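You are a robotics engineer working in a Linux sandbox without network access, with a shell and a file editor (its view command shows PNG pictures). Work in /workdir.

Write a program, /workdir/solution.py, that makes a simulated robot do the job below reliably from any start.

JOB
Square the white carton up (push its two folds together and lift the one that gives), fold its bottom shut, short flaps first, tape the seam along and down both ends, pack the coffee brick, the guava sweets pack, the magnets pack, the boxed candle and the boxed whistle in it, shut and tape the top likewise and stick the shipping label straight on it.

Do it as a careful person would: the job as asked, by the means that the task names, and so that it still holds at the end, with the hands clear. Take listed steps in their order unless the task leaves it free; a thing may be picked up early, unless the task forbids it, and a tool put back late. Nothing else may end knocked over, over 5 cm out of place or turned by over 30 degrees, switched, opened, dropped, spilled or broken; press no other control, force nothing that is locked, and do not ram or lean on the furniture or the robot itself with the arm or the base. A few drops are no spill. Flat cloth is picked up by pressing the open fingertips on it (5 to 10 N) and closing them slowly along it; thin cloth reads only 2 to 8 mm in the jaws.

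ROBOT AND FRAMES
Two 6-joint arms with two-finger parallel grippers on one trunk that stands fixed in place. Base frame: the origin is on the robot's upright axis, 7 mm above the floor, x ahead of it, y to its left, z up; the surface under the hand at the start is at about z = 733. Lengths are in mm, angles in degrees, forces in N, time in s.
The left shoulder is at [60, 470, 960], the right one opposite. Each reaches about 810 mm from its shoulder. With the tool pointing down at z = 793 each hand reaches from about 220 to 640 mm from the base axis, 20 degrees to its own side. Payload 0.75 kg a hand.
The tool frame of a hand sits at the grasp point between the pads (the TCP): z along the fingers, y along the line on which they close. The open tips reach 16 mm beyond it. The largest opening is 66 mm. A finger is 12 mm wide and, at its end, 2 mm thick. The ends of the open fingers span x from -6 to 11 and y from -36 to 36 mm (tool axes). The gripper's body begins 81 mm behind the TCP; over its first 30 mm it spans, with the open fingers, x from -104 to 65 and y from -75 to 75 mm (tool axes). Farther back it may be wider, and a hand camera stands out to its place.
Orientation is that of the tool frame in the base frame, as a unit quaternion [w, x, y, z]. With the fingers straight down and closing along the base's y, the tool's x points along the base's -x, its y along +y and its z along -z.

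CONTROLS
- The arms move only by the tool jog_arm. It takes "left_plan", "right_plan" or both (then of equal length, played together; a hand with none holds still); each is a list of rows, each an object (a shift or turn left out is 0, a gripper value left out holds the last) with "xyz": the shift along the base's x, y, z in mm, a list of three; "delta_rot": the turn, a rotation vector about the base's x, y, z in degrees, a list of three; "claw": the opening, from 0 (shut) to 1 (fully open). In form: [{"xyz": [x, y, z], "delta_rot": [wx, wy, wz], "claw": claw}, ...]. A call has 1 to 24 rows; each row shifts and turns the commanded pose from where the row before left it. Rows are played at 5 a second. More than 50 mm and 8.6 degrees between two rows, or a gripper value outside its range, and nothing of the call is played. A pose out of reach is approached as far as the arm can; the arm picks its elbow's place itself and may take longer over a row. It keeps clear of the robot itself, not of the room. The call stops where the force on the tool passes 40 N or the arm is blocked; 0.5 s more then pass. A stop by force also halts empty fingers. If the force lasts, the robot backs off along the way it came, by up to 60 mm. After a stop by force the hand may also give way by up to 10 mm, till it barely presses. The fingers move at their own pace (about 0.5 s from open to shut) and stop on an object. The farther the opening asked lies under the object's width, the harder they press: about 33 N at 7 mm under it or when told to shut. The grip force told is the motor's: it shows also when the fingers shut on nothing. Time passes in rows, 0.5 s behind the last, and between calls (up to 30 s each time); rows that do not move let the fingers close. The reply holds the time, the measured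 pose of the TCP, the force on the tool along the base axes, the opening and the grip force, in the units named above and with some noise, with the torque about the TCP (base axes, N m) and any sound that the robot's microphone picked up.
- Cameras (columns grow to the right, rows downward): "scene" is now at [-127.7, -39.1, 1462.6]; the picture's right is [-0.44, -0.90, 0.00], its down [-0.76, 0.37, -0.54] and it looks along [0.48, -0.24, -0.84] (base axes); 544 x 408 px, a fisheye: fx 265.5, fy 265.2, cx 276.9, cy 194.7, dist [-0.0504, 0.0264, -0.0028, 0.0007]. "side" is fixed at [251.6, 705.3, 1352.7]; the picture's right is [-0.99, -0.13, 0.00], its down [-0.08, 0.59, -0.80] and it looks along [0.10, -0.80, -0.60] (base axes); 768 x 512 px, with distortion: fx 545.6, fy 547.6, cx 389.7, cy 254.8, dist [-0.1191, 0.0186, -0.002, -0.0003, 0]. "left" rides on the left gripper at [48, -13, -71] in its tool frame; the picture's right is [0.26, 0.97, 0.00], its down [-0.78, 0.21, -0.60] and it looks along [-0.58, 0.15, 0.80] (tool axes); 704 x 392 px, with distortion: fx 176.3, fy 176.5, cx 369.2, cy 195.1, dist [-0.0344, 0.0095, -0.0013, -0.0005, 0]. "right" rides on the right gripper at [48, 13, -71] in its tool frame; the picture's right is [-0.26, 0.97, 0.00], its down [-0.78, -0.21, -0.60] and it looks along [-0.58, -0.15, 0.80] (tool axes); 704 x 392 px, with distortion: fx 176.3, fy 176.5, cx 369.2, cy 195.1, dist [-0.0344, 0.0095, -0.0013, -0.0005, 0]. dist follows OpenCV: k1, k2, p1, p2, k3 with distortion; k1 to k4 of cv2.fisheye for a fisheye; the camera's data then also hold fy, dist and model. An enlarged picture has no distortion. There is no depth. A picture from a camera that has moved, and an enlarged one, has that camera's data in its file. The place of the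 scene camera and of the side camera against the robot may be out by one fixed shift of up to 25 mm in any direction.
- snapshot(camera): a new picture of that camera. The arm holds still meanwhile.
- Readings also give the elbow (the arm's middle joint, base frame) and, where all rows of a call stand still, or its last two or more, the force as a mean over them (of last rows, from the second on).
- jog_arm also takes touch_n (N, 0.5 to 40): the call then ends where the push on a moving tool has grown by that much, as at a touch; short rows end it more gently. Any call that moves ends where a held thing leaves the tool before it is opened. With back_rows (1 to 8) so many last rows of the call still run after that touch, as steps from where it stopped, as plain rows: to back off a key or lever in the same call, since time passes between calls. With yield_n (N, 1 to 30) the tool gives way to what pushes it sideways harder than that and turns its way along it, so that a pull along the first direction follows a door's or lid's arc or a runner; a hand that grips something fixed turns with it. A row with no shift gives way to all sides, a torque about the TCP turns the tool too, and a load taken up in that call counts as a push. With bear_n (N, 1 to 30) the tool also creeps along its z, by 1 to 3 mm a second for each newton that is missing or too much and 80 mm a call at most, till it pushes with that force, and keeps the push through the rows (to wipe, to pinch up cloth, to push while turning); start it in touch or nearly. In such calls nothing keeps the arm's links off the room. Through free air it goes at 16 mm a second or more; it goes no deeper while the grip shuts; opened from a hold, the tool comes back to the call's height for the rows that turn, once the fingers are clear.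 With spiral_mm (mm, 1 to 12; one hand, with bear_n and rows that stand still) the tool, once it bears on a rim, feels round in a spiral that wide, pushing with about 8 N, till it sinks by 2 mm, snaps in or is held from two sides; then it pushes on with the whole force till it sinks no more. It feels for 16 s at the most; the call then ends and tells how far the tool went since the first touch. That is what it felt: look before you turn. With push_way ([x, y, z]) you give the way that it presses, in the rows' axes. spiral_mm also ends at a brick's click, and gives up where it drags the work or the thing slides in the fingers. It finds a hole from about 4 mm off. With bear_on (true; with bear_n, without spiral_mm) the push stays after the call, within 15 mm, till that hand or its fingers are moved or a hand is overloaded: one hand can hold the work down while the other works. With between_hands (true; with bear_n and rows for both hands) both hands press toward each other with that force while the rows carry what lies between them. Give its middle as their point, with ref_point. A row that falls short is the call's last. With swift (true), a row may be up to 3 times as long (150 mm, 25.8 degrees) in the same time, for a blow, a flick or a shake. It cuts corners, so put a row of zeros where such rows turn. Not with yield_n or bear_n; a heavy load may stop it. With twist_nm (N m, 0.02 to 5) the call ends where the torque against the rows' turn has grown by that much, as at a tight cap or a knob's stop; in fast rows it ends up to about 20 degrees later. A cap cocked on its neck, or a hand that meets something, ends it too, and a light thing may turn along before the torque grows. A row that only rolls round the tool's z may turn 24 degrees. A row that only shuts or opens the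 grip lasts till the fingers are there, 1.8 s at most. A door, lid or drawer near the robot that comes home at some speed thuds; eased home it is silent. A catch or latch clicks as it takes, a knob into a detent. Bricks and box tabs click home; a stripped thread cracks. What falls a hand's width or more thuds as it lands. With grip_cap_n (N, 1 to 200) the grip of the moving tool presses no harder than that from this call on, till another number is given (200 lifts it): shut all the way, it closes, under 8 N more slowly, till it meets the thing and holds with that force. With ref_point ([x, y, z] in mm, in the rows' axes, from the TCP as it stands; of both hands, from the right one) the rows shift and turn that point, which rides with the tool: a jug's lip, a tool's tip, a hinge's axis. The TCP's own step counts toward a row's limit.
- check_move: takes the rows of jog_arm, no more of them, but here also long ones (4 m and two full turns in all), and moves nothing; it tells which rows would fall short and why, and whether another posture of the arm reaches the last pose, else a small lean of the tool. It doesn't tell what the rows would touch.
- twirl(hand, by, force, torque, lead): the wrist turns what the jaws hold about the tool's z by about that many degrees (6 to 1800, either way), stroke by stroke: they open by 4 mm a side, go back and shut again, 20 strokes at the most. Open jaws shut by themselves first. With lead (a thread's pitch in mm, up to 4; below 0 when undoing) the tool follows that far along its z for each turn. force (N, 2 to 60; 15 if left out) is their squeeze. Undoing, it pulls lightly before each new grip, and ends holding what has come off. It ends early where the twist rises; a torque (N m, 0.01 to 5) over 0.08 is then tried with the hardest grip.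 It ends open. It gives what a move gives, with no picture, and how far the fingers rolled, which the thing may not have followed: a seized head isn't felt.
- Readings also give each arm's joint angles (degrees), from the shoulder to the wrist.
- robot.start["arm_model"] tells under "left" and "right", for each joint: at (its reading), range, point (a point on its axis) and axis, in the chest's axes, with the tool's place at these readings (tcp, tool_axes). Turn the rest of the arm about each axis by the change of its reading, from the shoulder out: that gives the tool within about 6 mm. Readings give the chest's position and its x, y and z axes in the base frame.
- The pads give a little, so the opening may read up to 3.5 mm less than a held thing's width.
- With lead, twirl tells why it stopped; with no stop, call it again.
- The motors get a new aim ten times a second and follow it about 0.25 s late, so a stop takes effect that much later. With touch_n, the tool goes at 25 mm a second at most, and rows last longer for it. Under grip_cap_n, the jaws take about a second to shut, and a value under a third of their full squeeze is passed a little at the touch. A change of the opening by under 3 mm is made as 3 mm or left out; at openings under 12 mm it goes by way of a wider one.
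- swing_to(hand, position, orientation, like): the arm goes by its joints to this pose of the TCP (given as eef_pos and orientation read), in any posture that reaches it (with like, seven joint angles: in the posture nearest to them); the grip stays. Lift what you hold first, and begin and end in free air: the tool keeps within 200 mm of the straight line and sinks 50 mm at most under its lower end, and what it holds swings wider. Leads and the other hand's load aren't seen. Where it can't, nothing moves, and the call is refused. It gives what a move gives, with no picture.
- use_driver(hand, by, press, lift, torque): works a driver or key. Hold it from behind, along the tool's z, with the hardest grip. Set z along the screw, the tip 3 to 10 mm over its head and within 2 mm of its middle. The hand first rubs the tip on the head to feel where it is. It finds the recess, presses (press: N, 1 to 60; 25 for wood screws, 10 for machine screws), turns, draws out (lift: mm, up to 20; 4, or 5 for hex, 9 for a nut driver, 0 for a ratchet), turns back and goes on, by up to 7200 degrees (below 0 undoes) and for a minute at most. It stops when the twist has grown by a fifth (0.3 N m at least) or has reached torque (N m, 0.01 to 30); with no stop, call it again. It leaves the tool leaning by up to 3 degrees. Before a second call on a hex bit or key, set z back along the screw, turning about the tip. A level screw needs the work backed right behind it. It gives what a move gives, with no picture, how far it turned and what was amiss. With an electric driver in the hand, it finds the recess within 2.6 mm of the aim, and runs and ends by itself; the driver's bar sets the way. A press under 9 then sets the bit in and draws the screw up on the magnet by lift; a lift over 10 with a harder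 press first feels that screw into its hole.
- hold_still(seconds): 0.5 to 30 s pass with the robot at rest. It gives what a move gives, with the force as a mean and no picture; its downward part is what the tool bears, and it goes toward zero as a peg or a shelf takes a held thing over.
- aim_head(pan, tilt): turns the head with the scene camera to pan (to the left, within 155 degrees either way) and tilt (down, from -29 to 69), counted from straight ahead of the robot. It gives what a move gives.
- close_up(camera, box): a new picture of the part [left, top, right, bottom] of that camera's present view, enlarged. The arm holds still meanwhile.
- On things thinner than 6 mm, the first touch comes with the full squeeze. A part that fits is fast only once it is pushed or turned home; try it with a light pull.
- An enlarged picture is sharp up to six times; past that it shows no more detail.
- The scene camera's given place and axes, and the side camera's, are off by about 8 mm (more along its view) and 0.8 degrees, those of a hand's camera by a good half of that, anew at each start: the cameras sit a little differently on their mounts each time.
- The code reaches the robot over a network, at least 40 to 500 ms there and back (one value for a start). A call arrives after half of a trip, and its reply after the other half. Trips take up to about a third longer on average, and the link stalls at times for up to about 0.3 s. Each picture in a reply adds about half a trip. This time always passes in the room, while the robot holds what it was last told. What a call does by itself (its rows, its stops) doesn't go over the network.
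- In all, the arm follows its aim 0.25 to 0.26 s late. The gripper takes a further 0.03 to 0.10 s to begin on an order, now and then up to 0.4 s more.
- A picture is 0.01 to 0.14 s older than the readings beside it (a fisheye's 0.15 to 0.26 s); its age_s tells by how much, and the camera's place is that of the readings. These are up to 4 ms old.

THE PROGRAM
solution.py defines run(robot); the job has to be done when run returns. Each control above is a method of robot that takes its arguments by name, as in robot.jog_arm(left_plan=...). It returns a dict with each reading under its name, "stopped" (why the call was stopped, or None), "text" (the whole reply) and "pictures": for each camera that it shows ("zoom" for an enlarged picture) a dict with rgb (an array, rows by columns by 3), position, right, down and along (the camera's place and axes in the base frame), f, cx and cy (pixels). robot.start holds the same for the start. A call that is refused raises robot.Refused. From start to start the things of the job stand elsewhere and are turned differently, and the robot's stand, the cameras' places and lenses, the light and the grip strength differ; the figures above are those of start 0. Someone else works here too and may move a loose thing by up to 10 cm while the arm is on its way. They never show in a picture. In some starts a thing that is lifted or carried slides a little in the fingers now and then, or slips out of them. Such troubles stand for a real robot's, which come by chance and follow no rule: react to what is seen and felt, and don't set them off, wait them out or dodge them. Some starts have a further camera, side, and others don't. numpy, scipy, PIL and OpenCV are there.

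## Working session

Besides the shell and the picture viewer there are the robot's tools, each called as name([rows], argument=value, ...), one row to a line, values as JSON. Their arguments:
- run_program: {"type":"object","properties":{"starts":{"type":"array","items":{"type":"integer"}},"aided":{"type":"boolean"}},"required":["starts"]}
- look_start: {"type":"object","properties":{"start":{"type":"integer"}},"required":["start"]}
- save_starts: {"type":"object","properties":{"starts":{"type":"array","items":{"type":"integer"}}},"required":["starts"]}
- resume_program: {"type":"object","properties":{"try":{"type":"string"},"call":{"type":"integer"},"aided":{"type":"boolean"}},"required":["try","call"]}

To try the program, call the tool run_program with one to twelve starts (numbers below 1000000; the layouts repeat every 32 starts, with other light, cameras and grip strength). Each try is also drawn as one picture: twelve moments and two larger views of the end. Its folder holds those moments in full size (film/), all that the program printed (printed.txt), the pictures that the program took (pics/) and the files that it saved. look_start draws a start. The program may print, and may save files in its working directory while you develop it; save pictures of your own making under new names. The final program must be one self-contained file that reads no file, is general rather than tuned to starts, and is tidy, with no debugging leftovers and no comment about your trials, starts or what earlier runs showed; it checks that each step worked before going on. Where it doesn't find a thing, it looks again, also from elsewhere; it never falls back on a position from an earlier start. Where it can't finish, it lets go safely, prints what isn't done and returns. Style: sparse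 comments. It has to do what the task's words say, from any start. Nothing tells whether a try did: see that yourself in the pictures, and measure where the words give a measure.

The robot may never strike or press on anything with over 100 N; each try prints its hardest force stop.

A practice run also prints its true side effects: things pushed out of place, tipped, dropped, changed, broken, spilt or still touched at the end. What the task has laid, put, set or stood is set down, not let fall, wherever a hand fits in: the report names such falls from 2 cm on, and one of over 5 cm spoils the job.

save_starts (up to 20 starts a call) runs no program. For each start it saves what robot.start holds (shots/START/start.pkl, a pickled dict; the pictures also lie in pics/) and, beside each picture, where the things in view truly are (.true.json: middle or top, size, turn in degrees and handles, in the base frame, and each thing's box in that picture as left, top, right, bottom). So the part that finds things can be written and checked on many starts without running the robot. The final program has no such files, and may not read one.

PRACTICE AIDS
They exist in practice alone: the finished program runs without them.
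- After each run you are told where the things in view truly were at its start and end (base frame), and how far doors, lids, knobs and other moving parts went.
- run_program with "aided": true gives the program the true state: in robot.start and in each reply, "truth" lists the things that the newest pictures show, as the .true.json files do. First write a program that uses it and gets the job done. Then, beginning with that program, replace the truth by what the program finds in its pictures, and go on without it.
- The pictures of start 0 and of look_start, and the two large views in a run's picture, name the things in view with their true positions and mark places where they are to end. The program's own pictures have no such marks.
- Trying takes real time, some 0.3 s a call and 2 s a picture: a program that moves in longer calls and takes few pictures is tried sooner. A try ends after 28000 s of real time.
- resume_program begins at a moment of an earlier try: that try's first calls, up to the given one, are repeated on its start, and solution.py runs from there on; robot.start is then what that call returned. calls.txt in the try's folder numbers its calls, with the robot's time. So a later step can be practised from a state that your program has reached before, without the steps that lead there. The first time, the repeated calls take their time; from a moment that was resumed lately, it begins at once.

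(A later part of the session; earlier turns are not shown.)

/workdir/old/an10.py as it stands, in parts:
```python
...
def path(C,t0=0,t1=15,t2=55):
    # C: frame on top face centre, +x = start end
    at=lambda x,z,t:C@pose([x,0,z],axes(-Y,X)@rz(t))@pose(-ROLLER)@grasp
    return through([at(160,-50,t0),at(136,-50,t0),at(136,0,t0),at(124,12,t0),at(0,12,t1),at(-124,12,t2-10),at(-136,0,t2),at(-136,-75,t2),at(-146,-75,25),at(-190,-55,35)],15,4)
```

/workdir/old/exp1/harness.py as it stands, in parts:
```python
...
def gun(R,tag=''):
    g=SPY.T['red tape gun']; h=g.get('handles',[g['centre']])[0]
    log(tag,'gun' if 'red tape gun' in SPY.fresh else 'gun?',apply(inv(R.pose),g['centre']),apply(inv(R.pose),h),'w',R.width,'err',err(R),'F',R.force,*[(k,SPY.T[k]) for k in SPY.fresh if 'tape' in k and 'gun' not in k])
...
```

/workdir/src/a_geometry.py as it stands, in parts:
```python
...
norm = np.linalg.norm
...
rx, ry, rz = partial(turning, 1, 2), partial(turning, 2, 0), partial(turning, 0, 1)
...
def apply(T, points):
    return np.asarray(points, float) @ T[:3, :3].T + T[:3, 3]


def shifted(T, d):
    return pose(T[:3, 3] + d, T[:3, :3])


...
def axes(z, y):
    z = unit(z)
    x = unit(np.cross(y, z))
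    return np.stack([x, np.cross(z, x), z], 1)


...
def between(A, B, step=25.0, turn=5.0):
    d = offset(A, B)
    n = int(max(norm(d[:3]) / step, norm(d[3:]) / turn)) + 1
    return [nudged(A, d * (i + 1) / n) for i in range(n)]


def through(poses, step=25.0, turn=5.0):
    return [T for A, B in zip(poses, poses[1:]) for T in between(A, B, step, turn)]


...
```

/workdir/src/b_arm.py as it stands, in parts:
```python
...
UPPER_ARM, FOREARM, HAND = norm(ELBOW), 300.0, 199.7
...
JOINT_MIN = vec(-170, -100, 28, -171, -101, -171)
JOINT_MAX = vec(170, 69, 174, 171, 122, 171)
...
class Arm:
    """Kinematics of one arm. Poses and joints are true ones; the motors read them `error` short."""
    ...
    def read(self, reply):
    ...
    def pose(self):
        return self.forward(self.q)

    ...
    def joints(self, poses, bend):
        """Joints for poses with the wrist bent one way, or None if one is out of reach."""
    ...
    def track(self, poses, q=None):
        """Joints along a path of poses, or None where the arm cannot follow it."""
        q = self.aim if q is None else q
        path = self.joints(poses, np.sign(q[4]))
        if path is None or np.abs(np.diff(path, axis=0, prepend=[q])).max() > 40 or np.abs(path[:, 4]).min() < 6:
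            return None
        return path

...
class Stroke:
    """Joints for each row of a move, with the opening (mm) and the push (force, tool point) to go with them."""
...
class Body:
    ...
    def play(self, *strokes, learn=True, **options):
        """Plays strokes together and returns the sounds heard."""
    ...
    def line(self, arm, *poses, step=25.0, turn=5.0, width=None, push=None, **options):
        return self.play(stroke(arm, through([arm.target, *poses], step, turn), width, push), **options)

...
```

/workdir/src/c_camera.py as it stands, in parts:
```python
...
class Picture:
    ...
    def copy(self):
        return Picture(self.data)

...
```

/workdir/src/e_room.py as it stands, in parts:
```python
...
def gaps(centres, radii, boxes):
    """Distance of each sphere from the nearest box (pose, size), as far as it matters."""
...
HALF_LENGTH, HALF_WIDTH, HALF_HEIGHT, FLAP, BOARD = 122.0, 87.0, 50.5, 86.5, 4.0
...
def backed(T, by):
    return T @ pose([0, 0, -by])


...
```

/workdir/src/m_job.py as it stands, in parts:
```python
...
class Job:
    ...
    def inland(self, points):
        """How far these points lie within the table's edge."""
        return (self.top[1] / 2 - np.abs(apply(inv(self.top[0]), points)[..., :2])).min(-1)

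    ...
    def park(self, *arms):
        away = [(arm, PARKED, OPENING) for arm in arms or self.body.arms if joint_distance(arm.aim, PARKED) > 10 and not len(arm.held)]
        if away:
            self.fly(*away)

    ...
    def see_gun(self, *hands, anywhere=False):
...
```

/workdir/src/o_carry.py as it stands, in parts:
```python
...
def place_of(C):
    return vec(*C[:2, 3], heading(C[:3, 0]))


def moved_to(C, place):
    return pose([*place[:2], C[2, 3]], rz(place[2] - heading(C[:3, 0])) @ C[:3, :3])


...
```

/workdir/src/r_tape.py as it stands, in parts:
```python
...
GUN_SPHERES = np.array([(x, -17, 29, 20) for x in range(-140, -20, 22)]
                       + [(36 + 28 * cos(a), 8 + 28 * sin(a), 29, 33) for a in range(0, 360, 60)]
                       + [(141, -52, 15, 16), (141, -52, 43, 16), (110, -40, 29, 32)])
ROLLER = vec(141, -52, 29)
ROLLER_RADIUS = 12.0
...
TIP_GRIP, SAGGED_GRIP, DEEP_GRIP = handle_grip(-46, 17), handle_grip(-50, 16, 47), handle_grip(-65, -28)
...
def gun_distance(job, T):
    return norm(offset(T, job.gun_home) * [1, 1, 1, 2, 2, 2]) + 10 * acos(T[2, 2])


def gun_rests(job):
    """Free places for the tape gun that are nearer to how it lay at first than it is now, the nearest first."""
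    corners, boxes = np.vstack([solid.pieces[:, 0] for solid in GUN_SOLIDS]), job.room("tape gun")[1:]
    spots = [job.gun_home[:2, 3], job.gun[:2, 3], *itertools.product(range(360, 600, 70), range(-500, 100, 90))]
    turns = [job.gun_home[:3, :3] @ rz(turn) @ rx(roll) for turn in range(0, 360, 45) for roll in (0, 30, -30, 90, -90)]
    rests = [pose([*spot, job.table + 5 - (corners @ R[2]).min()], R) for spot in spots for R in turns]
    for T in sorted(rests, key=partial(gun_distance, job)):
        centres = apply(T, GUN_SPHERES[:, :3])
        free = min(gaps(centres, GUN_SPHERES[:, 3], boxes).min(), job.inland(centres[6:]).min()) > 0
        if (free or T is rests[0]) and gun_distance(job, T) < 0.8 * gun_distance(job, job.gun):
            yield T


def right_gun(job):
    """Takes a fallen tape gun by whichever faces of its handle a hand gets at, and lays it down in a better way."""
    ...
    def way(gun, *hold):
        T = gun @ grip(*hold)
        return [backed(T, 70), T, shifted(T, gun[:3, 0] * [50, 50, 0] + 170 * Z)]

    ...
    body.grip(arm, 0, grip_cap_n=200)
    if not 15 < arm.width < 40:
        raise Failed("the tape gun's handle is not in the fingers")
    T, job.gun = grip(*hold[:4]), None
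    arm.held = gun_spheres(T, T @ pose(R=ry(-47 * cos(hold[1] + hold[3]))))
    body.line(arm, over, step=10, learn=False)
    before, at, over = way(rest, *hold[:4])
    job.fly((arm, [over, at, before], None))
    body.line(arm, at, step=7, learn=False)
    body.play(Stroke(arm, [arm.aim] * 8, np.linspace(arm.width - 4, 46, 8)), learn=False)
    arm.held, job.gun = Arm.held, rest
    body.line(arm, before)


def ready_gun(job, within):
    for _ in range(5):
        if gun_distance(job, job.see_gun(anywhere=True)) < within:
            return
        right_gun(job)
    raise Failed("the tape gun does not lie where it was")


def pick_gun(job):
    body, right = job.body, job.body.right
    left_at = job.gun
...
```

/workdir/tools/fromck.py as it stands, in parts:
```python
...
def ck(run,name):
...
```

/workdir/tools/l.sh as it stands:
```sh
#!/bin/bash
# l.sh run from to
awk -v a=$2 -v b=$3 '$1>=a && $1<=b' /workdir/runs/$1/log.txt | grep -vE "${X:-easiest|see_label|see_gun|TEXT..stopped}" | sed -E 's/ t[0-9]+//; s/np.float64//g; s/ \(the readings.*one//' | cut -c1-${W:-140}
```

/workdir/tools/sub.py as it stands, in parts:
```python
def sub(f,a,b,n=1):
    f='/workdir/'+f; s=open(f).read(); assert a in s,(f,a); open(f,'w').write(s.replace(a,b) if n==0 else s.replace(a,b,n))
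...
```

```bash
cd /workdir && cat > /tmp/ed.py <<'EOF'
exec(open('tools/sub.py').read())
f='src/r_tape.py'
sub(f,'''        centres = apply(T, GUN_SPHERES[:, :3])
        free = min(gaps(centres, GUN_SPHERES[:, 3], boxes).min(), job.inland(centres[6:]).min()) > 0
''','''        centres = apply(T, GUN_SPHERES[:, :3])
        free = gaps(centres, GUN_SPHERES[:, 3], boxes).min() > 25 and job.inland(centres[6:]).min() > 10
''')
sub(f,'''        return [backed(T, 70), T, shifted(T, gun[:3, 0] * [50, 50, 0] + 170 * Z)]''','''        return [backed(T, 70), T, shifted(T, 170 * Z)]''')
sub(f,'''    body.line(arm, at, step=7, learn=False)
    body.play(Stroke(arm, [arm.aim] * 8, np.linspace(arm.width - 4, 46, 8)), learn=False)
    arm.held, job.gun = Arm.held, rest
    body.line(arm, before)
''','''    with suppress(Failed):  # it may meet the table early
        body.line(arm, shifted(at, 35 * Z), step=7, learn=False)
        body.line(arm, shifted(at, 4 * Z), step=3, learn=False)
    body.play(Stroke(arm, [arm.aim] * 8, np.linspace(arm.width - 4, 46, 8)), learn=False)
    arm.held, job.gun = Arm.held, rest
    body.line(arm, before)
''')
sub(f,'''    for _ in range(5):
        if gun_distance(job, job.see_gun(anywhere=True)) < within:
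            return
        right_gun(job)
    raise''','''    job.see_gun(anywhere=True)
    for _ in range(5):
        if gun_distance(job, job.gun) < within:
            return
        right_gun(job)
        job.park()
        job.see_gun(*job.body.arms, anywhere=True)
    raise''')
EOF
python3 /tmp/ed.py; cat tools/sub.py; tools/l.sh 108_start83 148 330 | head -70; grep -h DROPPED runs/10[4-8]*/log.txt; cat tools/build.py
```

```text
def sub(f,a,b,n=1):
    f='/workdir/'+f; s=open(f).read(); assert a in s,(f,a); open(f,'w').write(s.replace(a,b) if n==0 else s.replace(a,b,n))
def cut(f,a,b,new):
    f='/workdir/'+f; s=open(f).read(); i=s.index(a); j=s.index(b,i) if b else len(s); open(f,'w').write(s[:i]+new+s[j:])
173 see_held_gun 66/71 roller err (1 0 4) slid (1 6 4 1 -8 -2) 21.80
181 see_held_gun 66/74 roller err (0 -1 3) slid (-2 5 0 1 0 -1) 21.80
185 deep 11.20 (1 -2 4)
192 TEXT ['heard: thud']
192 DROPPED 14 0.00 (438 -401 1223) fly
192 TROUBLE a move was dropped tape_seam:2625>lay_tape:2150>fly:1318>travel:825>_dropping:2906
198 see_carton 105/110 at (315 -147 107) err (0 -1 0 0) skew 3 (89 44 89 48) W88 B[89 89 46 47] T[0? 0? -1? 2?]
202 see_carton 106/111 at (315 -147 107) err (0 -1 0 0) skew 3 (89 44 89 48) W88 B[89? 89 46 47] T[0? 0 -1? 2?]
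229 see_thing 51/51 coffee br (0 -0 -0; 0.3) (55 36)
230 see_thing 43/43 guava swe (-1 -0 0; -0.2) (50 30)
231 see_thing 47/48 boxed can (0 -0 0; 0.6) (40 38)
232 see_thing 27/28 boxed whi (-0 0 0; 0.1) (45 34)
233 see_thing 37/37 magnets p (-1 0 -0; -0.6) (50 24)
234 plan gun right (-60, 180, 0, 0, 0) (-68 -251 54 -80 -160 -8) (0 0 68 -84 -31 0)
263 see_carton 97/107 at (301 -135 103) err (1 -1 0 0) skew 3 (89 44 89 48) W88 B[89 89 46 47] T[0? 0 0 1]
267 see_carton 95/105 at (300 -136 103) err (1 -1 0 0) skew 3 (89 44 88 48) W88 B[89? 89 46 47] T[0? 0 0? 1?]
294 see_thing 51/51 coffee br (0 0 -0; 0.3) (55 36)
295 see_thing 43/43 guava swe (-1 -0 -0; -0.2) (50 30)
296 see_thing 47/48 boxed can (1 -0 -0; 0.7) (40 38)
297 see_thing 27/28 boxed whi (-0 0 -0; 0.1) (45 34)
298 see_thing 37/39 magnets p (-0 -0 -0; -0.0) (50 24)
299 plan gun right (-85, 90, 0, 0, 0) (-16 -2 43 -51 -70 22) (0 0 33 -28 -10 0)
322 plan gun right (-85, 0, 0, 180, 0) (-71 46 0 0 0 56) (0 0 1 0 0 0)
209 t414 DROPPED 16 0.00 (443 -384 1062) sight
166 t344 DROPPED 3 0.00 (306 63 1101) fly
205 t409 DROPPED 14 0.00 (445 -384 1061) sight
192 t389 DROPPED 14 0.00 (438 -401 1223) fly
import os,sys,glob,base64,re
src='\n\n'.join(open(f).read() for f in sorted(glob.glob('/workdir/src/*.py')))
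res='None'
if len(sys.argv)>2:
    f=sorted(glob.glob(f'/workdir/runs/{sys.argv[2]+("" if "start" in sys.argv[2] else "*")}/ck_{sys.argv[3]}_*.pkl'))[0]; n=int(re.findall(r'_(\d+).pkl',f)[0])
    res='(%r,%d)'%(base64.b64encode(open(f,'rb').read()).decode(),n); print('resume',f.split('/')[3],n,len(res))
out=src+open('/workdir/exp/harness.py').read()+open('/workdir/exp/lib1.py').read()+open(f'/workdir/exp/{sys.argv[1]}.py').read()+'\nDROP=[%s]'%os.environ.get('DROP','')+'\nTRIES=%s\nSTOP=%s\nRESUME='%(os.environ.get('TRIES',3),os.environ.get('STOP','len(STEPS)'))+res+'\n'
compile(out,'solution.py','exec'); open('/workdir/solution.py','w').write(out)
```

```bash
cd /workdir && DROP=16 TRIES=4 python3 tools/build.py e4 093_start83 fold1
```

```text
resume 093_start83 148 29628
```

resume_program(try="093_start83", call=148, aided=true)

```text
start 83: the program ran to its end; ended at 1058 s after 391 calls; force stops 0; side effects: order carton back bottom is still touched; order carton front bottom is still touched; order gun is still touched; picture: runs/109_start83/film.png
truly, at the start (base frame, mm): white carton middle [434.0, 76.0, 750.0], turned -78.0 degrees; coffee brick middle [260.0, 247.0, 766.0], turned -95.0 degrees; white carton inside top [390.0, 67.0, 837.0], turned -78.0 degrees; guava sweets pack middle [376.0, 397.0, 763.0], turned 126.0 degrees; magnets pack middle [559.0, 414.0, 760.0], turned 133.0 degrees; boxed candle middle [474.0, 308.0, 767.0], turned 11.0 degrees; boxed whistle middle [365.0, 279.0, 765.0], turned -151.0 degrees; shipping label middle [674.0, -162.0, 823.0], turned -71.0 degrees; white carton back bottom flap middle [378.0, -110.0, 760.0], turned to 0.0 degrees (shut 90.0, open 0.0); white carton front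 bottom flap middle [342.0, 56.0, 750.0], turned to 0.0 degrees (shut 90.0, open 0.0); white carton left bottom flap middle [338.0, 91.0, 757.0], turned to 0.0 degrees (shut 90.0, open 0.0); white carton back wall middle [470.0, -90.0, 760.0], turned to 178.0 degrees (shut 90.0, open 0.0); white carton left wall middle [426.0, 110.0, 757.0], turned to 2.0 degrees (shut 90.0, open 0.0); white carton back top flap middle [561.0, -70.0, 760.0], turned to 0.0 degrees (shut 90.0, open 0.0); white carton front top flap middle [525.0, 96.0, 750.0], turned to 0.0 degrees (shut 90.0, open 0.0); white carton left top flap middle [514.0, 129.0, 757.0], turned to 0.0 degrees (shut 90.0, open 0.0)
truly, at the end (base frame, mm): white carton middle [225.0, -162.0, 885.0], turned -80.0 degrees; coffee brick middle [260.0, 247.0, 766.0], turned -95.0 degrees; white carton inside top [310.0, -146.0, 930.0], turned -80.0 degrees; guava sweets pack middle [376.0, 397.0, 763.0], turned 126.0 degrees; magnets pack middle [559.0, 414.0, 760.0], turned 133.0 degrees; boxed candle middle [474.0, 316.0, 767.0], turned 11.0 degrees; boxed whistle middle [365.0, 279.0, 765.0], turned -151.0 degrees; shipping label middle [674.0, -162.0, 823.0], turned -71.0 degrees; white carton left bottom flap middle [295.0, -72.0, 931.0], turned to 89.7 degrees (shut 90.0, open 0.0); white carton front bottom flap middle [267.0, -154.0, 936.0], turned to 90.0 degrees (shut 90.0, open 0.0); white carton back bottom flap middle [354.0, -145.0, 936.0], turned to 90.0 degrees (shut 90.0, open 0.0); white carton left wall middle [289.0, -30.0, 884.0], turned to 87.7 degrees (shut 90.0, open 0.0); red tape gun middle [387.0, -413.0, 1157.0], turned 106.0 degrees; white carton back wall middle [397.0, -137.0, 886.0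], turned to 92.3 degrees (shut 90.0, open 0.0); white carton right bottom flap middle [327.0, -227.0, 933.0], turned to 89.7 degrees (shut 90.0, open 0.0); white carton left top flap middle [290.0, -32.0, 794.0], turned to 0.9 degrees (shut 90.0, open 0.0)
truly, parts that move: white carton back bottom flap turns from 90 (shut) to 0 (open) degrees: 0 at the start, 0 to 90.3 on the way, 90 at the end; white carton front bottom flap turns from 90 (shut) to 0 (open) degrees: 0 at the start, 0 to 90.3 on the way, 90 at the end; white carton left bottom flap turns from 90 (shut) to 0 (open) degrees: 0 at the start, 0 to 90 on the way, 89.7 at the end; white carton back wall turns from 90 (shut) to 0 (open) degrees: 178 at the start, 90 to 178 on the way, 92.3 at the end; white carton left wall turns from 90 (shut) to 0 (open) degrees: 2 at the start, 2 to 89.9 on the way, 87.7 at the end; white carton back top flap turns from 90 (shut) to 0 (open) degrees: 0 at the start, -0.5 to 1.6 on the way, -0.2 at the end; white carton front top flap turns from 90 (shut) to 0 (open) degrees: 0 at the start, -6.6 to 1.6 on the way, 0.9 at the end; white carton left top flap turns from 90 (shut) to 0 (open) degrees: 0 at the start, 0 to 1.5 on the way, 0.9 at the end
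Failed('the tape gun does not reach along the seam')
```

```bash
cd /workdir; X="easiest|see_label|see_thing|TEXT..stopped" W=170 tools/l.sh 109_start83 200 540 | head -90
```

```text
201 see_carton 75/93 at (315 -146 107) err (1 -1 0 1) skew 3 (89 89 89 89) W88 B[90 90 90 90] T[0 0? -1? 2?]
202 aim (-161 0 -55) read (-159 -2 -58) true (-155 10 -58) F (0 1 -1) 10.70 (-1 1 -1)
204 TEXT ['heard: thud']
204 DROPPED 16 0.00 (445 -382 1062) sight
204 TROUBLE a move was dropped tape_seam:2630>lay_tape:2162>sight:2148>settle:370>_dropping:2911
210 see_carton 85/90 at (311 -131 106) err (1 -1 0 0) skew 3 (89 50 89 54) W88 B[89 89 53 53] T[1 0? 0? 2?]
215 see_carton 98/104 at (311 -131 106) err (1 -2 0 0) skew 3 (89 50 89 54) W88 B[89? 89 53 53] T[1? 0 0? 1?]
244 see_gun 0/106! 39/147! 19/132! 37/141! 0/107! 69/277! 0/3! 0/90! 0/167! 136/213 143/215 (1 -3 -3; -0.8)
250 see_gun 78/107 (-2 -0 1; -1.1)
250 plan gun right (-60, 180, 0, 0, 0) (60 -200 57 58 -167 0) (0 0 68 -84 -31 0)
253 see_gun 104/152 (0 -1 -2; -0.5)
292 see_gun 35/148! 30/52 19/132! 0/21! 14/83! 65/176! 0/30! 0/93! 22/147! 134/138 (-0 -1 0; 0.1)
292 plan gun right (-60, 90, 0, 0, 0) (-27 23 50 -47 -78 28) (0 0 33 -28 -10 0)
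295 see_gun 97/100 (-1 -1 3; 0.1)
313 see_gun 30/180! 62/66 (0 -1 0; 1.6)
313 plan gun right (-60, 0, 0, 180, 0) (-26 2 1 0 0 38) (0 0 1 0 0 0)
316 see_gun 135/153 (-0 -1 0; 1.1)
329 see_gun 149/163 (1 -0 -1; 1.2)
335 see_gun 141/158 (1 -0 -0; 1.2)
354 see_held_gun 62/71 roller err (1 -2 2) slid (-1 3 1 2 -7 -1) 21.80
362 see_held_gun 65/72 roller err (-1 1 3) slid (-1 6 1 2 -1 -1) 21.80
368 deep 11.50 (0 2 2)
377 see_carton 32/90! FAILED
377 TROUBLE the carton is not to be seen tape_seam:2630>lay_tape:2156>press_seam:2109>see_carton:1395
381 see_carton 71/86 at (276 -104 98) err (-2 1 1 0) skew 2 (89 41 89 52) W90 B[87 87 51 51] T[1 0? -1? 1?]
383 see_carton 67/84 at (278 -106 99) err (0 -1 1 1) skew 1 (89 40 89 53) W90 B[87? 87 51 51] T[1? 0? -1? 1?]
396 see_gun 107/118 (0 -0 -0; 0.8)
396 plan slide [('left', 12, (((277.9357865166963), (-106.45220072918707), 106.57142857142857), (100.0), 180, -10)), ('right', 10, (((277.9357865166963), (-106.4522007291
403 see_carton 57/83 at (277 -106 99) err (0 -1 1 1) skew 1 (89 43 89 53) W90 B[87 87 51 51] T[1 0 -1? 1?]
412 see_carton 69/81 at (286 -103 105) err (-2 -1 2 1) skew 3 (89 44 89 55) W89 B[88 88 52 53] T[1 2 -1? 1?]
412 plan slide [('right', 15, ((315, -150, (105.08416663758072)), 0, 180, 10))]
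414 see_carton 68/87 at (286 -103 105) err (-2 -1 2 1) skew 3 (89 42 89 55) W89 B[88 88 52 53] T[1? 2? -1 1]
425 see_carton 87/101 at (311 -149 97) err (-2 -1 2 0) skew 2 (89 39 89 54) W88 B[89 89 53 53] T[1? 2? -3 0]
425 plan slide [('right', 15, ((305, -70, (96.51284390223893)), 0, 180, 10))]
427 see_carton 82/102 at (311 -149 97) err (-2 0 2 0) skew 2 (89 39 89 54) W88 B[89 89 53 53] T[1? 2? -3 0]
438 see_carton 56/74 at (304 -71 97) err (-2 -1 2 1) skew 2 (89 38 89 54) W88 B[89 89 53 53] T[1? 2? -3 0]
438 plan slide [('left', 14, (((303.6032877257939), (-70.55538704014074), 106.57142857142857), (80.0), 180, -10)), ('right', 15, (((303.6032877257939), (-70.5553870401407
439 TEXT ['left hand out of reach, approached as far as the arm can: row 19 (row 19: the arm would meet the other arm; short by 25.0 mm and 3.0 degrees)', 'the right wris
439 TROUBLE a move was out of reach tape_seam:2623>shut_flaps:2617>bring:1795>slide_carton:1783>fly:1318>travel:825>_dropping:2912>move:324
440 TEXT ['the right wrist leant on something, up to 9 N']
441 TEXT ['the right wrist leant on something, up to 9 N']
442 TEXT ['left hand out of reach, approached as far as the arm can: row 1 (row 1: the arm would meet the other arm; short by 25.0 mm and 1.0 degrees)', 'the right wrist 
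443 TEXT ['left hand out of reach, approached as far as the arm can: row 1 (row 1: the arm would meet the other arm; short by 20.0 mm and 1.0 degrees)', 'the right wrist 
444 TEXT ['the right wrist leant on something, up to 9 N']
445 TEXT ['the right wrist leant on something, up to 11 N']
446 see_carton 68/88 at (303 -71 96) err (-2 -1 2 0) skew 2 (89 39 88 54) W88 B[89 89 53 53] T[2 2? -3? 0]
449 see_carton 64/77 at (303 -69 96) err (-3 1 3 0) skew 3 (89 40 88 54) W88 B[89? 89 53 53?] T[2? -1 -3? 0?]
451 see_gun 122/134 (0 -0 -0; 0.8)
456 plan slide [('left', 14, (((302.7270794053089), (-68.84412834534231), 106.57142857142857), (80.0), 180, -10)), ('right', 14, (((302.7270794053089), (-68.8441283453423
459 see_carton 57/74 at (303 -69 96) err (-3 1 2 0) skew 4 (89 40 88 54) W88 B[89 89 53 53] T[2 -1 -3? 0?]
471 see_carton 74/81 at (313 -65 102) err (1 -1 0 1) skew 3 (89 47 88 54) W88 B[89 89 53 53] T[1 -1 -3? 0?]
471 plan slide [('right', 15, ((315, -150, (101.740595931206)), 0, 180, 10))]
474 see_carton 77/90 at (313 -66 101) err (0 -1 0 0) skew 2 (89 50 88 53) W88 B[89 89 53 53] T[1? -1? -1 2]
482 see_carton 87/96 at (313 -152 101) err (0 -1 0 1) skew 3 (89 50 88 54) W88 B[89 89 53 53] T[1? -1? 1 0]
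483 see_gun 53/61 ?
484 see_gun 55/61 ?
490 see_gun 120/130 (0 -1 -0; 0.9)
511 see_held_gun 65/73 roller err (1 -3 4) slid (2 4 2 3 -2 -1) 21.80
519 see_held_gun 65/72 roller err (-1 2 3) slid (0 5 3 2 0 -1) 21.80
523 deep 11.40 (-1 1 5)
531 see_carton 91/106 at (313 -152 101) err (0 -1 0 1) skew 3 (89 50 88 54) W88 B[89 89 53 53] T[1 -1? 1? 0?]
539 see_carton 89/116 at (314 -150 101) err (2 -1 0 1) skew 3 (89 89 89 90) W88 B[90 90 90 90] T[1 -1? 1? 0?]
539 TROUBLE the tape gun does not reach along the seam tape_seam:2630>lay_tape:2159
539 GAVE UP Failed('the tape gun does not reach along the seam') main:2916>attempt:2705>attempt:2701>tape_seam:2630>lay_tape:2159
539 END real 1134
```

View /workdir/runs/109_start83/film.png

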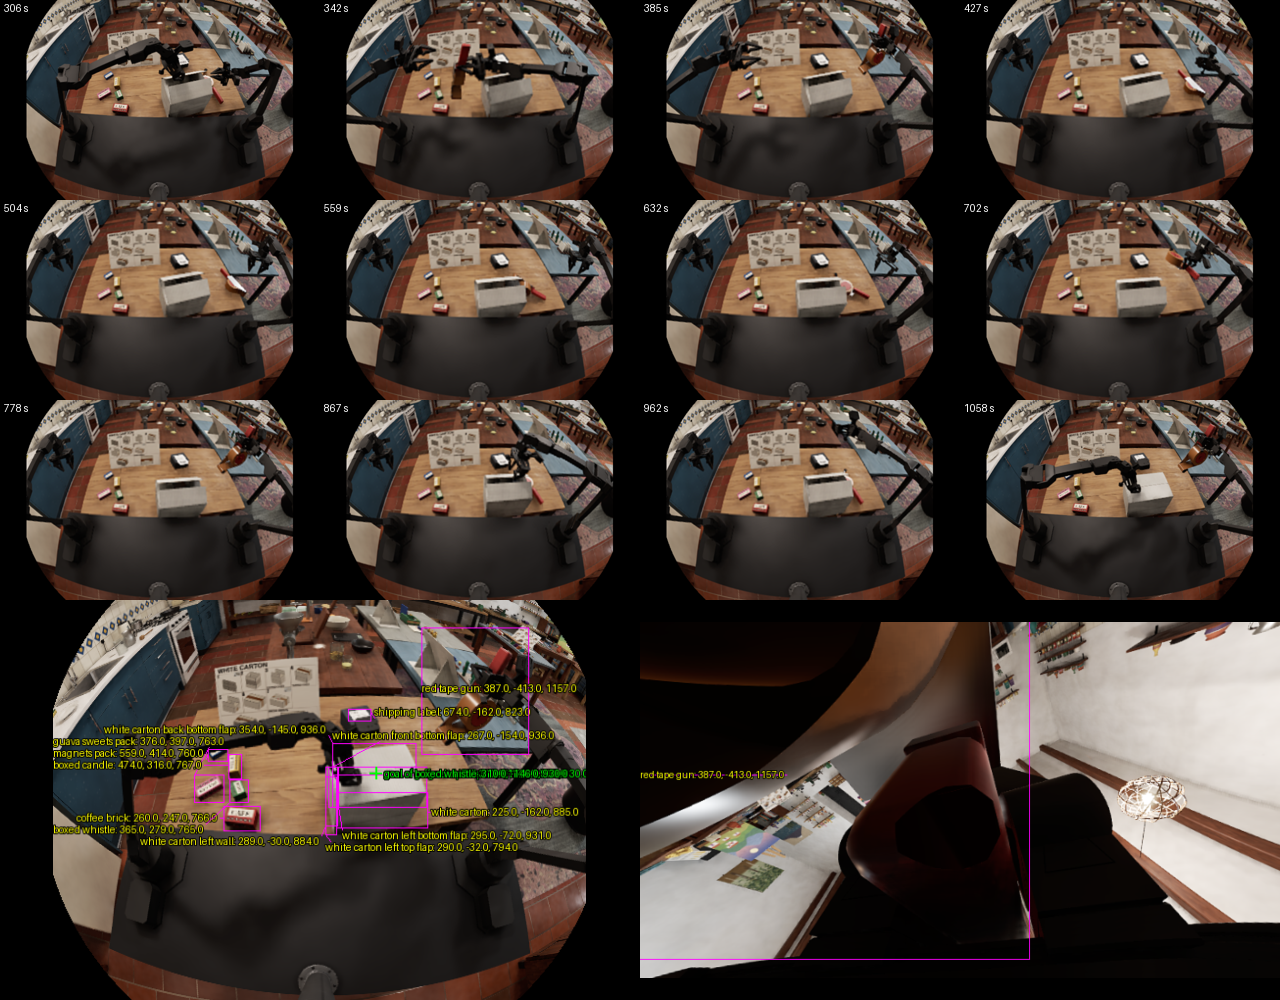

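```bash
cd /workdir && cat tools/fromck.py; cat src/o_carry.py; cat > /tmp/r.py <<'EOF'
exec(open('/workdir/tools/fromck.py').read())
job=ck('093_start83','fold1'); right=job.body.right
print(job.places, right.error.round(1))
wall = HALF_LENGTH + BOARD / 2 + ROLLER_RADIUS
course = [(-wall - 50, 90, -15), (-wall - 15, -55, -20), (-wall, 25, 0), (100, 12, 10), (wall + 12, 22, 40), (wall + 6, -12, 50)]
for head in (95,98,101,104,107,110,114):
    lid=moved_to(job.lid,(314,-150,head))
    at=lambda x,z,lean: lid @ pose([x, 0, z], ry(lean) @ axes(Y, -X)) @ pose(-ROLLER) @ DEEP_GRIP
    P=through([at(*c) for c in course])
    import copy
    J0,J1=JOINT_MIN.copy(),JOINT_MAX.copy(); JOINT_MIN[:]=-999; JOINT_MAX[:]=999
    q=right.joints(P,-1); JOINT_MIN[:]=J0; JOINT_MAX[:]=J1
    d=max(norm(apply(T,-HAND*Z)-right.shoulder) for T in P)
    print(head,round(d),None if q is None else ((q-right.error).min(0).round(),(q-right.error).max(0).round()))
EOF
python3 /tmp/r.py
```

```text
# exec; job=ck('101_start87','room') gives a job on the fake robot
exec(open('/workdir/tools/dryall.py').read().split("def one")[0])
def ck(run,name):
    global SPY
    SPY=Fake(); SPY.T={}; _LOG.clear(); st=loads(open(sorted(glob.glob(f'/workdir/runs/{run}/ck_{name}_*'))[0],'rb').read())
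    while len(st)!=3 or not hasattr(st[1],'things'): st=next(s for s in st if isinstance(s,tuple))
    real=st[1]; job=mk(int(run.split('start')[1])%32)
    vars(job).update({k:v for k,v in vars(real).items() if k!='body'})
    for a,r in zip(job.body.arms,real.body.arms): a.error=r.error
    job.body.call('x'); return job
# ---------------------------------------------------------------- moving the carton

LYING, STANDING, UPRIGHT = HALF_WIDTH + BOARD / 2, HALF_HEIGHT + FLAP, HALF_HEIGHT + BOARD / 2


def carton_pose(x, y, z, head, roll=0):
    return pose([x, y, z], rz(head) @ rx(roll))


def place_of(C):
    return vec(*C[:2, 3], heading(C[:3, 0]))


def moved_to(C, place):
    return pose([*place[:2], C[2, 3]], rz(place[2] - heading(C[:3, 0])) @ C[:3, :3])


def distance_from(C, place):
    return norm(offset(C, moved_to(C, place)) * [1, 1, 0, 0, 0, 4])


def wall_grip(C, side, spot, turn, off=0):
    """Both fingertips on an end wall. They hold only when the fingers are nearly square to it."""
    R = C[:3, :3] @ rx(turn) @ axes(-side * X, -side * Y)
    return fingertip(apply(C, [side * (HALF_LENGTH + BOARD + off), *spot]), R @ ry(-9 * R[2, 0]))


def carry_course(table, start, goal):
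    height = table + 215 if start[4] != goal[4] else goal[2] + 20
    corners = [start, [*start[:2], height, *start[3:]], [*goal[:2], height, *goal[3:]], goal + 15 * np.eye(5)[2], goal]
    course = [start]
    for a, b, pace in zip(corners, np.array(corners[1:]), (1, 1.4, 1, 0.25)):
        course += list(np.linspace(a, b, int(max(norm((b - a)[:3]) / 16, norm((b - a)[3:]) / 5) / pace) + 2)[1:])
    return [carton_pose(*state) for state in course]


def carry(job, goal, spot, opening):
    """Lifts the carton by its end walls and sets it down at goal (x, y, z, heading, roll)."""
    body, C = job.body, job.carton

    def plan():
        return carry_course(job.table, vec(*C[:3, 3], heading(C[:3, 0]), 90 * round(C[2, 1])), vec(*goal))

    def both(poses, offs=None):
        body.play(*[stroke(a, [wall_grip(T, a.side, spot, turns[a], off) for T in poses for off in offs or [0]],
                           push=None if offs else [pushing(-11 * a.side * T[:3, 0]) for T in poses]) for a in body.arms], learn=False)

    course, turns, entries = plan(), {}, []
    for arm in body.arms:
        def way(turn):
            return [wall_grip(C, arm.side, spot, turn, 30)] + [wall_grip(T, arm.side, spot, turn) for T in course[::-3][::-1]]
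        (turns[arm],), q = easiest(arm, way, [range(0, 360, 15)], job.room("carton"), opening)
        entries.append((arm, q, opening))
    job.fly(*entries)
    C = job.see_carton()
    course = plan()
    both([C], (30, 30))
    body.settle(*body.arms, within=2.5)
    both([C], (24, 18, 12, 8, 4, 0))
    both([C] + course)
    job.carton = course[-1]
    both(course[-1:], (0, 5, 12, 20, 30))
    if lying(job.see_carton(anywhere=True, by=search_carton)) != lying(course[-1]):
        raise Failed("the carton did not turn with the hands")


def lift_carton(job, place):
    """Sets the carton on end; if it lies, with its creased flap up."""
    x, y, head = place
    if lying(job.carton):
        carry(job, [x, y, job.table + STANDING, head - 2, -180 * job.lower.any()], (4, 0), OPENING)
    else:
        carry(job, [x, y, job.carton[2, 3], head, 0], (0, 10), 50)


def turn_over(job):
    x, y, head = job.places["packing"]
    if not lying(job.carton) and not job.lower.any():
        bring(job, slide_carton, job.places["work"], 50)
        carry(job, [x, y, job.table + LYING, head, -90], (-40, 5), 50)
    if lying(job.carton):
        bring(job, slide_carton, job.places["packing"], 70)
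        carry(job, [x + 10, y, job.table + (STANDING if job.lower.any() else UPRIGHT), head, -180], (-40, -26), 50)
    if not job.lower.any():
        raise Failed("the carton does not stand on its bottom")


def rim_pinch(side, lean, turn, height=0):
    """The fingers on either face of an upright long flap, from above and clear of the short one."""
    along = min(100, HALF_LENGTH - 30 * sin(lean) / cos(lean))
    return fingertip([side * along, side * HALF_WIDTH, STANDING - 24 + height], ry(side * lean) @ rz(turn) @ DOWN)


def drag_open_carton(job, place):
    body, C = job.body, job.carton
    holds, entries = {}, []
    for arm in body.arms:
        def way(*hold):
            pinch = rim_pinch(arm.side, *hold)
            return from_above(C @ pinch, 50) + from_above(moved_to(C, place) @ pinch, 55)[::-1]
        hold, q = easiest(arm, way, [(15, 30, 45, 58), (0, 180)], job.room("carton"), 50)
        holds[arm] = partial(rim_pinch, arm.side, *hold)
        entries.append((arm, q, 50))
    job.fly(*entries)
    C = job.see_carton()
    course = [C] + between(C, moved_to(C, place), 8, 1.5)
    body.lines(*[(a, C @ holds[a]()) for a in body.arms], step=12)
    body.play(*[Stroke(a, [a.aim] * 4, 0) for a in body.arms], learn=False, grip_cap_n=200)
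    if min(a.width for a in body.arms) < 1:
        raise Failed("a hand missed the carton's flap")
    body.play(*[stroke(a, [T @ holds[a]() for T in course]) for a in body.arms], learn=False)
    job.carton = course[-1]
    body.play(*[Stroke(a, [a.aim] * 3, 50) for a in body.arms], learn=False)
    body.lines(*[(a, job.carton @ holds[a](55)) for a in body.arms], step=15)


def press_and_slide(body, ways, force):
    """Each arm's way leads down onto a thing, along the table and up again."""
    body.play(*[stroke(a, between(a.target, shifted(w[1], 15 * Z), 12) + through(from_above(w[1], 15), 4)) for a, w in ways.items()], learn=False)
    body.play(*[Stroke(a, [a.aim] * 2, push=pushing(-force * Z)) for a in ways])
    goals = {a: nudged(a.pose, offset(w[1], w[2])) for a, w in ways.items()}
    for _ in range(4):
        short = {a: offset(a.pose, goals[a]) * [1, 1, 0, 0, 0, 1] for a in ways}
        rows = int(max(map(norm, short.values())) / 7 + 0.5)
        paths = {a: a.track([nudged(a.target, short[a] * k) for k in np.linspace(0, 1, rows + 1)]) for a in ways}
        if not rows or any(path is None for path in paths.values()):
            break
        body.play(*[Stroke(a, paths[a], push=pushing(-force * Z)) for a in ways])
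    body.lines(*[(a, w[3]) for a, w in ways.items()])


def slide_carton(job, place):
    """The hands press on the flat or the shut carton and take it along. It takes both to turn it."""
    body, C = job.body, job.carton
    flat, boxes = job.skew > 45, job.room("carton")[1:]
    top = job.table + 10 if flat else C[2, 3] + (LYING if lying(C) else UPRIGHT)
    force, half, turns, rise = (12, 170, range(0, 360, 45), 45) if flat else (10 + 6 * job.lower.any(), 100, (0, 180), 85)

    def way(goal, along, turn, lean):
        press = fingertip([along, 0, 0], rz(turn) @ ry(lean) @ DOWN)
        start, end = [carton_pose(*at[:2], top, at[2]) @ press for at in (place_of(C), goal)]
        return from_above(start, rise) + from_above(end, rise)[::-1]

    def ways_for(arm, goal, spots):
        return [(score - abs(choice[1] - spots[0]) / 15, arm, choice, q)
                for score, choice, q in ranked(arm, way, ([goal], spots, turns, (-10, 10)), boxes, OPENING)]

    def worth(ways):
        spheres = [arm_spheres(arm, q, OPENING) for _, arm, _, q in ways]
        return min([way[0] for way in ways] + [gap_between(*pair)[0] - 15 for pair in itertools.combinations(spheres, 2)], default=-99)

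    def turning_to(x, y, _):
        return itertools.product(*[ways_for(a, (x, y, place[2]), a.side * half * vec(0.8, 1)) for a in body.arms])

    def shifting_to(x, y, _):
        return ([way] for a in body.arms for way in ways_for(a, (x, y, here[2]), (0, -40, 40, -80, 80)))

    def plans():
        if abs(place[2] - here[2]) > 2:
            yield turning_to(*place)
        if abs(place[2] - here[2]) > 5 and not flat:
            yield turning_to(*here)
            yield shifting_to(job.places["work"][0] - 10, -70, 0)
        yield shifting_to(*place)

    here = place_of(C)
    ways = next((ways for ways in (max(plan, key=worth, default=[]) for plan in plans()) if worth(ways) > -16 + 7 * len(ways)), None)
    if not ways:
        raise Failed("no hand reaches to slide the carton")
    log("plan slide", [(w[1].name, round(w[0]), w[2]) for w in ways])
    entries = {arm: q for _, arm, _, q in ways}
    job.fly(*[(a, entries.get(a, PARKED), OPENING) for a in body.arms])
    C = job.see_carton()
    body.lines(*[(arm, way(*choice)[0]) for _, arm, choice, _ in ways])
    body.settle(*entries, within=2.5)
    press_and_slide(body, {arm: way(*choice) for _, arm, choice, _ in ways}, force)
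    job.carton = moved_to(C, ways[0][2][0])


def bring(job, move, place, within):
    for _ in range(4):
        if distance_from(job.carton, place) <= within:
            return
        move(job, place)
        job.see_carton(anywhere=True)
    if distance_from(job.carton, place) > 2 * within:
        raise Failed("the carton does not come to its place")
{'squaring': (414, 0, 82), 'work': (315, -150, 106.57142857142857), 'packing': (335, 15.0, 97)} [ 0.8  0.2  0.2 -2.2 -1.1 -1. ]
95 605 None
98 594 (array([  11.,  -41.,   34.,   18.,  -74., -140.]), array([ 83.,  55., 156.,  93.,  -6.,   9.]))
101 582 (array([   8.,  -38.,   43.,  -14.,  -73., -135.]), array([ 84.,  50., 154.,  92.,  -6.,  33.]))
104 571 (array([   6.,  -35.,   50.,  -39.,  -71., -132.]), array([ 85.,  47., 152.,  91., -10.,  57.]))
107 559 (array([   4.,  -31.,   56.,  -49.,  -69., -128.]), array([ 86.,  43., 149.,  90., -14.,  67.]))
110 547 (array([   3.,  -28.,   62.,  -55.,  -68., -126.]), array([ 87.,  40., 147.,  89., -18.,  72.]))
114 530 (array([   2.,  -25.,   69.,  -60.,  -65., -122.]), array([ 89.,  36., 143.,  87., -16.,  76.]))
```

```bash
cd /workdir && cat > /tmp/r.py <<'EOF'
exec(open('/workdir/tools/fromck.py').read())
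import os
wall = HALF_LENGTH + BOARD / 2 + ROLLER_RADIUS
course = [(-wall - 50, 90, -15), (-wall - 15, -55, -20), (-wall, 25, 0), (100, 12, 10), (wall + 12, 22, 40), (wall + 6, -12, 50)]
for d in sorted(glob.glob('/workdir/runs/09[34]*')):
  for c in ('fold1','fold2'):
    try: job=ck(os.path.basename(d),c)
    except Exception as e: continue
    right=job.body.right; W=job.places['work']; ok=[]
    for dh in range(-12,13):
        lid=moved_to(job.lid,(W[0],W[1],W[2]+dh))
        at=lambda x,z,lean: lid @ pose([x, 0, z], ry(lean) @ axes(Y, -X)) @ pose(-ROLLER) @ DEEP_GRIP
        P=[at(*c) for c in course]; q=right.joints(P[:1],-1)
        ok.append('#' if q is not None and right.track(through(P),q[0]) is not None else '.')
    print(os.path.basename(d),c,np.round(W),(place_of(job.carton)-W).round(),''.join(ok[:12])+'|'+''.join(ok[12:]))
EOF
python3 /tmp/r.py
```

```text
093_start77 fold1 [ 315. -110.  112.] [2. 4. 0.] ........####|#############
093_start77 fold2 [ 315. -110.  112.] [-1. -1. -2.] .....#######|#############
093_start79 fold1 [ 365. -140.  108.] [-2.  6.  2.] ......######|#############
093_start80 fold1 [ 365. -140.  108.] [5. 5. 2.] ......######|#############
093_start80 fold2 [ 365. -140.  108.] [-0. -6. -3.] ....########|#############
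093_start81 fold1 [ 335. -140.  108.] [7. 6. 2.] .....#######|#############
093_start81 fold2 [ 335. -140.  108.] [5. 1. 1.] ...#########|#############
093_start82 fold1 [ 365. -130.  109.] [5. 6. 1.] .......#####|#############
093_start82 fold2 [ 365. -130.  109.] [ 1. -3. -1.] .....#######|#############
093_start83 fold1 [ 315. -150.  107.] [1. 4. 1.] ....########|#############
093_start83 fold2 [ 315. -150.  107.] [ 3. -3. -1.] .###########|#############
093_start85 fold1 [ 315. -110.  112.] [3. 5. 1.] .......#####|#############
093_start86 fold1 [ 365. -140.  108.] [-9. -1. -3.] ......######|#############
093_start86 fold2 [ 365. -140.  108.] [ 1.  2. -0.] ....########|#############
094_start76 fold1 [ 395. -110.  112.] [ 2.  3. -4.] ..........##|#############
094_start78 fold1 [ 365. -140.  108.] [3. 4. 1.] .......#####|#############
094_start78 fold2 [ 365. -140.  108.] [-3.  2. -2.] ....########|#############
094_start79 fold1 [ 365. -140.  108.] [3. 8. 2.] ......######|#############
094_start79 fold2 [ 365. -140.  108.] [ 1. -2.  0.] ....########|#############
094_start84 fold1 [ 335. -110.  112.] [ 7.  2. -1.] ........####|#############
094_start84 fold2 [ 335. -110.  112.] [-0. -1. -2.] ......######|#############
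094_start85 fold1 [ 315. -110.  112.] [ 4.  8. -1.] .......#####|#############
094_start85 fold2 [ 315. -110.  112.] [ 0. -0. -1.] .....#######|#############
094_start87 fold1 [ 335. -130.  109.] [5. 5. 1.] ......######|#############
094_start88 fold1 [ 365. -130.  109.] [ 1.  6. -0.] ........####|#############
094_start88 fold2 [ 365. -130.  109.] [-2. -1. -3.] .....#######|#############
094_start89 fold1 [ 355. -140.  108.] [-2.  7.  1.] ......######|#############
094_start89 fold2 [ 355. -140.  108.] [ 2.  1. -1.] ...#########|#############
```

```bash
cd /workdir && cat > /tmp/r.py <<'EOF'
exec(open('/workdir/tools/fromck.py').read())
import os
wall = HALF_LENGTH + BOARD / 2 + ROLLER_RADIUS
course = [(-wall - 50, 90, -15), (-wall - 15, -55, -20), (-wall, 25, 0), (100, 12, 10), (wall + 12, 22, 40), (wall + 6, -12, 50)]
for d,dh in (('093_start83',-5),('093_start77',-5),('094_start88',-5),('094_start76',-4)):
    job=ck(d,'fold1')
    right=job.body.right; W=job.places['work']; print(d,W)
    for dx in range(30,-31,-10):
      ok=[]
      for dy in range(40,-41,-10):
        lid=moved_to(job.lid,(W[0]+dx,W[1]+dy,W[2]+dh))
        at=lambda x,z,lean: lid @ pose([x, 0, z], ry(lean) @ axes(Y, -X)) @ pose(-ROLLER) @ DEEP_GRIP
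        P=[at(*c) for c in course]; Q=right.joints(P[:1]+through(P),-1)
        if Q is None: ok.append('   far  ')
        else: k=np.abs(Q[:,4]).argmin(); ok.append('%2d/%2d@%2d'%(abs(Q[k,4]),np.abs(np.diff(Q,axis=0)).max(),k))
      print('%3d'%dx,' '.join(ok))
print([len(between(a,b)) for a,b in zip(P,P[1:])])
EOF
python3 /tmp/r.py
```

```text
093_start83 (315, -150, 106.57142857142857)
 30    far      far      far    6/13@ 0  7/19@ 0  9/19@ 0 12/17@ 0 15/16@ 0 17/18@ 0
 20    far      far      far    5/14@ 0  6/21@ 0  9/21@ 0 12/18@ 0 14/16@ 0 17/18@ 0
 10    far      far      far    4/14@ 0  5/25@ 0  8/23@ 0 11/19@ 0 14/17@ 0 18/18@ 0
  0    far      far      far    3/13@ 0  5/30@ 0  8/26@ 0 11/20@ 0 14/17@ 0 18/19@ 0
-10    far      far      far    2/13@ 0  4/38@ 0  7/29@ 0 11/21@ 0 14/18@ 0 18/20@ 0
-20    far      far      far    1/17@ 0  3/51@ 0  7/33@ 0 10/22@ 0 14/19@ 1 18/20@ 1
-30    far      far      far    1/56@ 0  2/77@ 0  6/38@ 0 10/23@ 1 14/19@ 1 18/22@ 1
093_start77 (315, -110, 112.28571428571429)
 30    far      far      far      far      far   11/13@ 0 12/13@ 0 14/14@ 0 16/15@ 0
 20    far      far      far      far      far   10/13@ 0 11/14@ 0 13/14@ 0 15/15@ 0
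 10    far      far      far      far      far    9/13@ 0 11/14@ 0 13/14@ 0 15/15@ 0
  0    far      far      far      far      far    8/13@ 0 10/15@ 0 12/15@ 0 15/15@ 0
-10    far      far      far      far      far    7/14@ 0  9/17@ 0 11/16@ 0 14/15@ 0
-20    far      far      far      far      far    6/14@ 0  8/19@ 0 11/18@ 0 13/16@ 0
-30    far      far      far      far      far    5/15@ 0  7/21@ 0 10/20@ 0 13/17@ 0
094_start88 (365, -130, 109.42857142857143)
 30    far      far      far      far      far   12/13@ 0 13/14@ 0 15/14@ 0 17/14@ 0
 20    far      far      far      far      far   11/14@ 0 13/14@ 0 15/14@ 0 17/14@ 0
 10    far      far      far      far      far   11/14@ 0 13/14@ 0 15/15@ 0 17/15@ 0
  0    far      far      far      far      far   10/14@ 0 12/14@ 0 14/15@ 0 16/15@ 0
-10    far      far      far      far    8/13@ 0 10/15@ 0 12/15@ 0 14/15@ 0 16/16@ 0
-20    far      far      far      far    8/14@ 0  9/16@ 0 11/16@ 0 14/15@ 0 16/16@ 0
-30    far      far      far      far    7/15@ 0  8/18@ 0 11/17@ 0 13/16@ 0 16/17@ 0
094_start76 (395, -110, 112.28571428571429)
 30    far      far      far      far      far      far   14/12@ 0 16/12@ 0 17/13@ 0
 20    far      far      far      far      far      far   14/13@ 0 16/12@ 0 17/13@ 0
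 10    far      far      far      far      far      far   14/13@ 0 16/13@ 0 17/13@ 0
  0    far      far      far      far      far   12/13@ 0 14/13@ 0 15/13@ 0 17/13@ 0
-10    far      far      far      far      far   12/14@ 0 14/14@ 0 15/14@ 0 17/14@ 0
-20    far      far      far      far      far   12/14@ 0 13/14@ 0 15/14@ 0 17/14@ 0
-30    far      far      far      far      far   11/14@ 0 13/14@ 0 15/15@ 0 17/15@ 0
[7, 6, 11, 7, 3]
```

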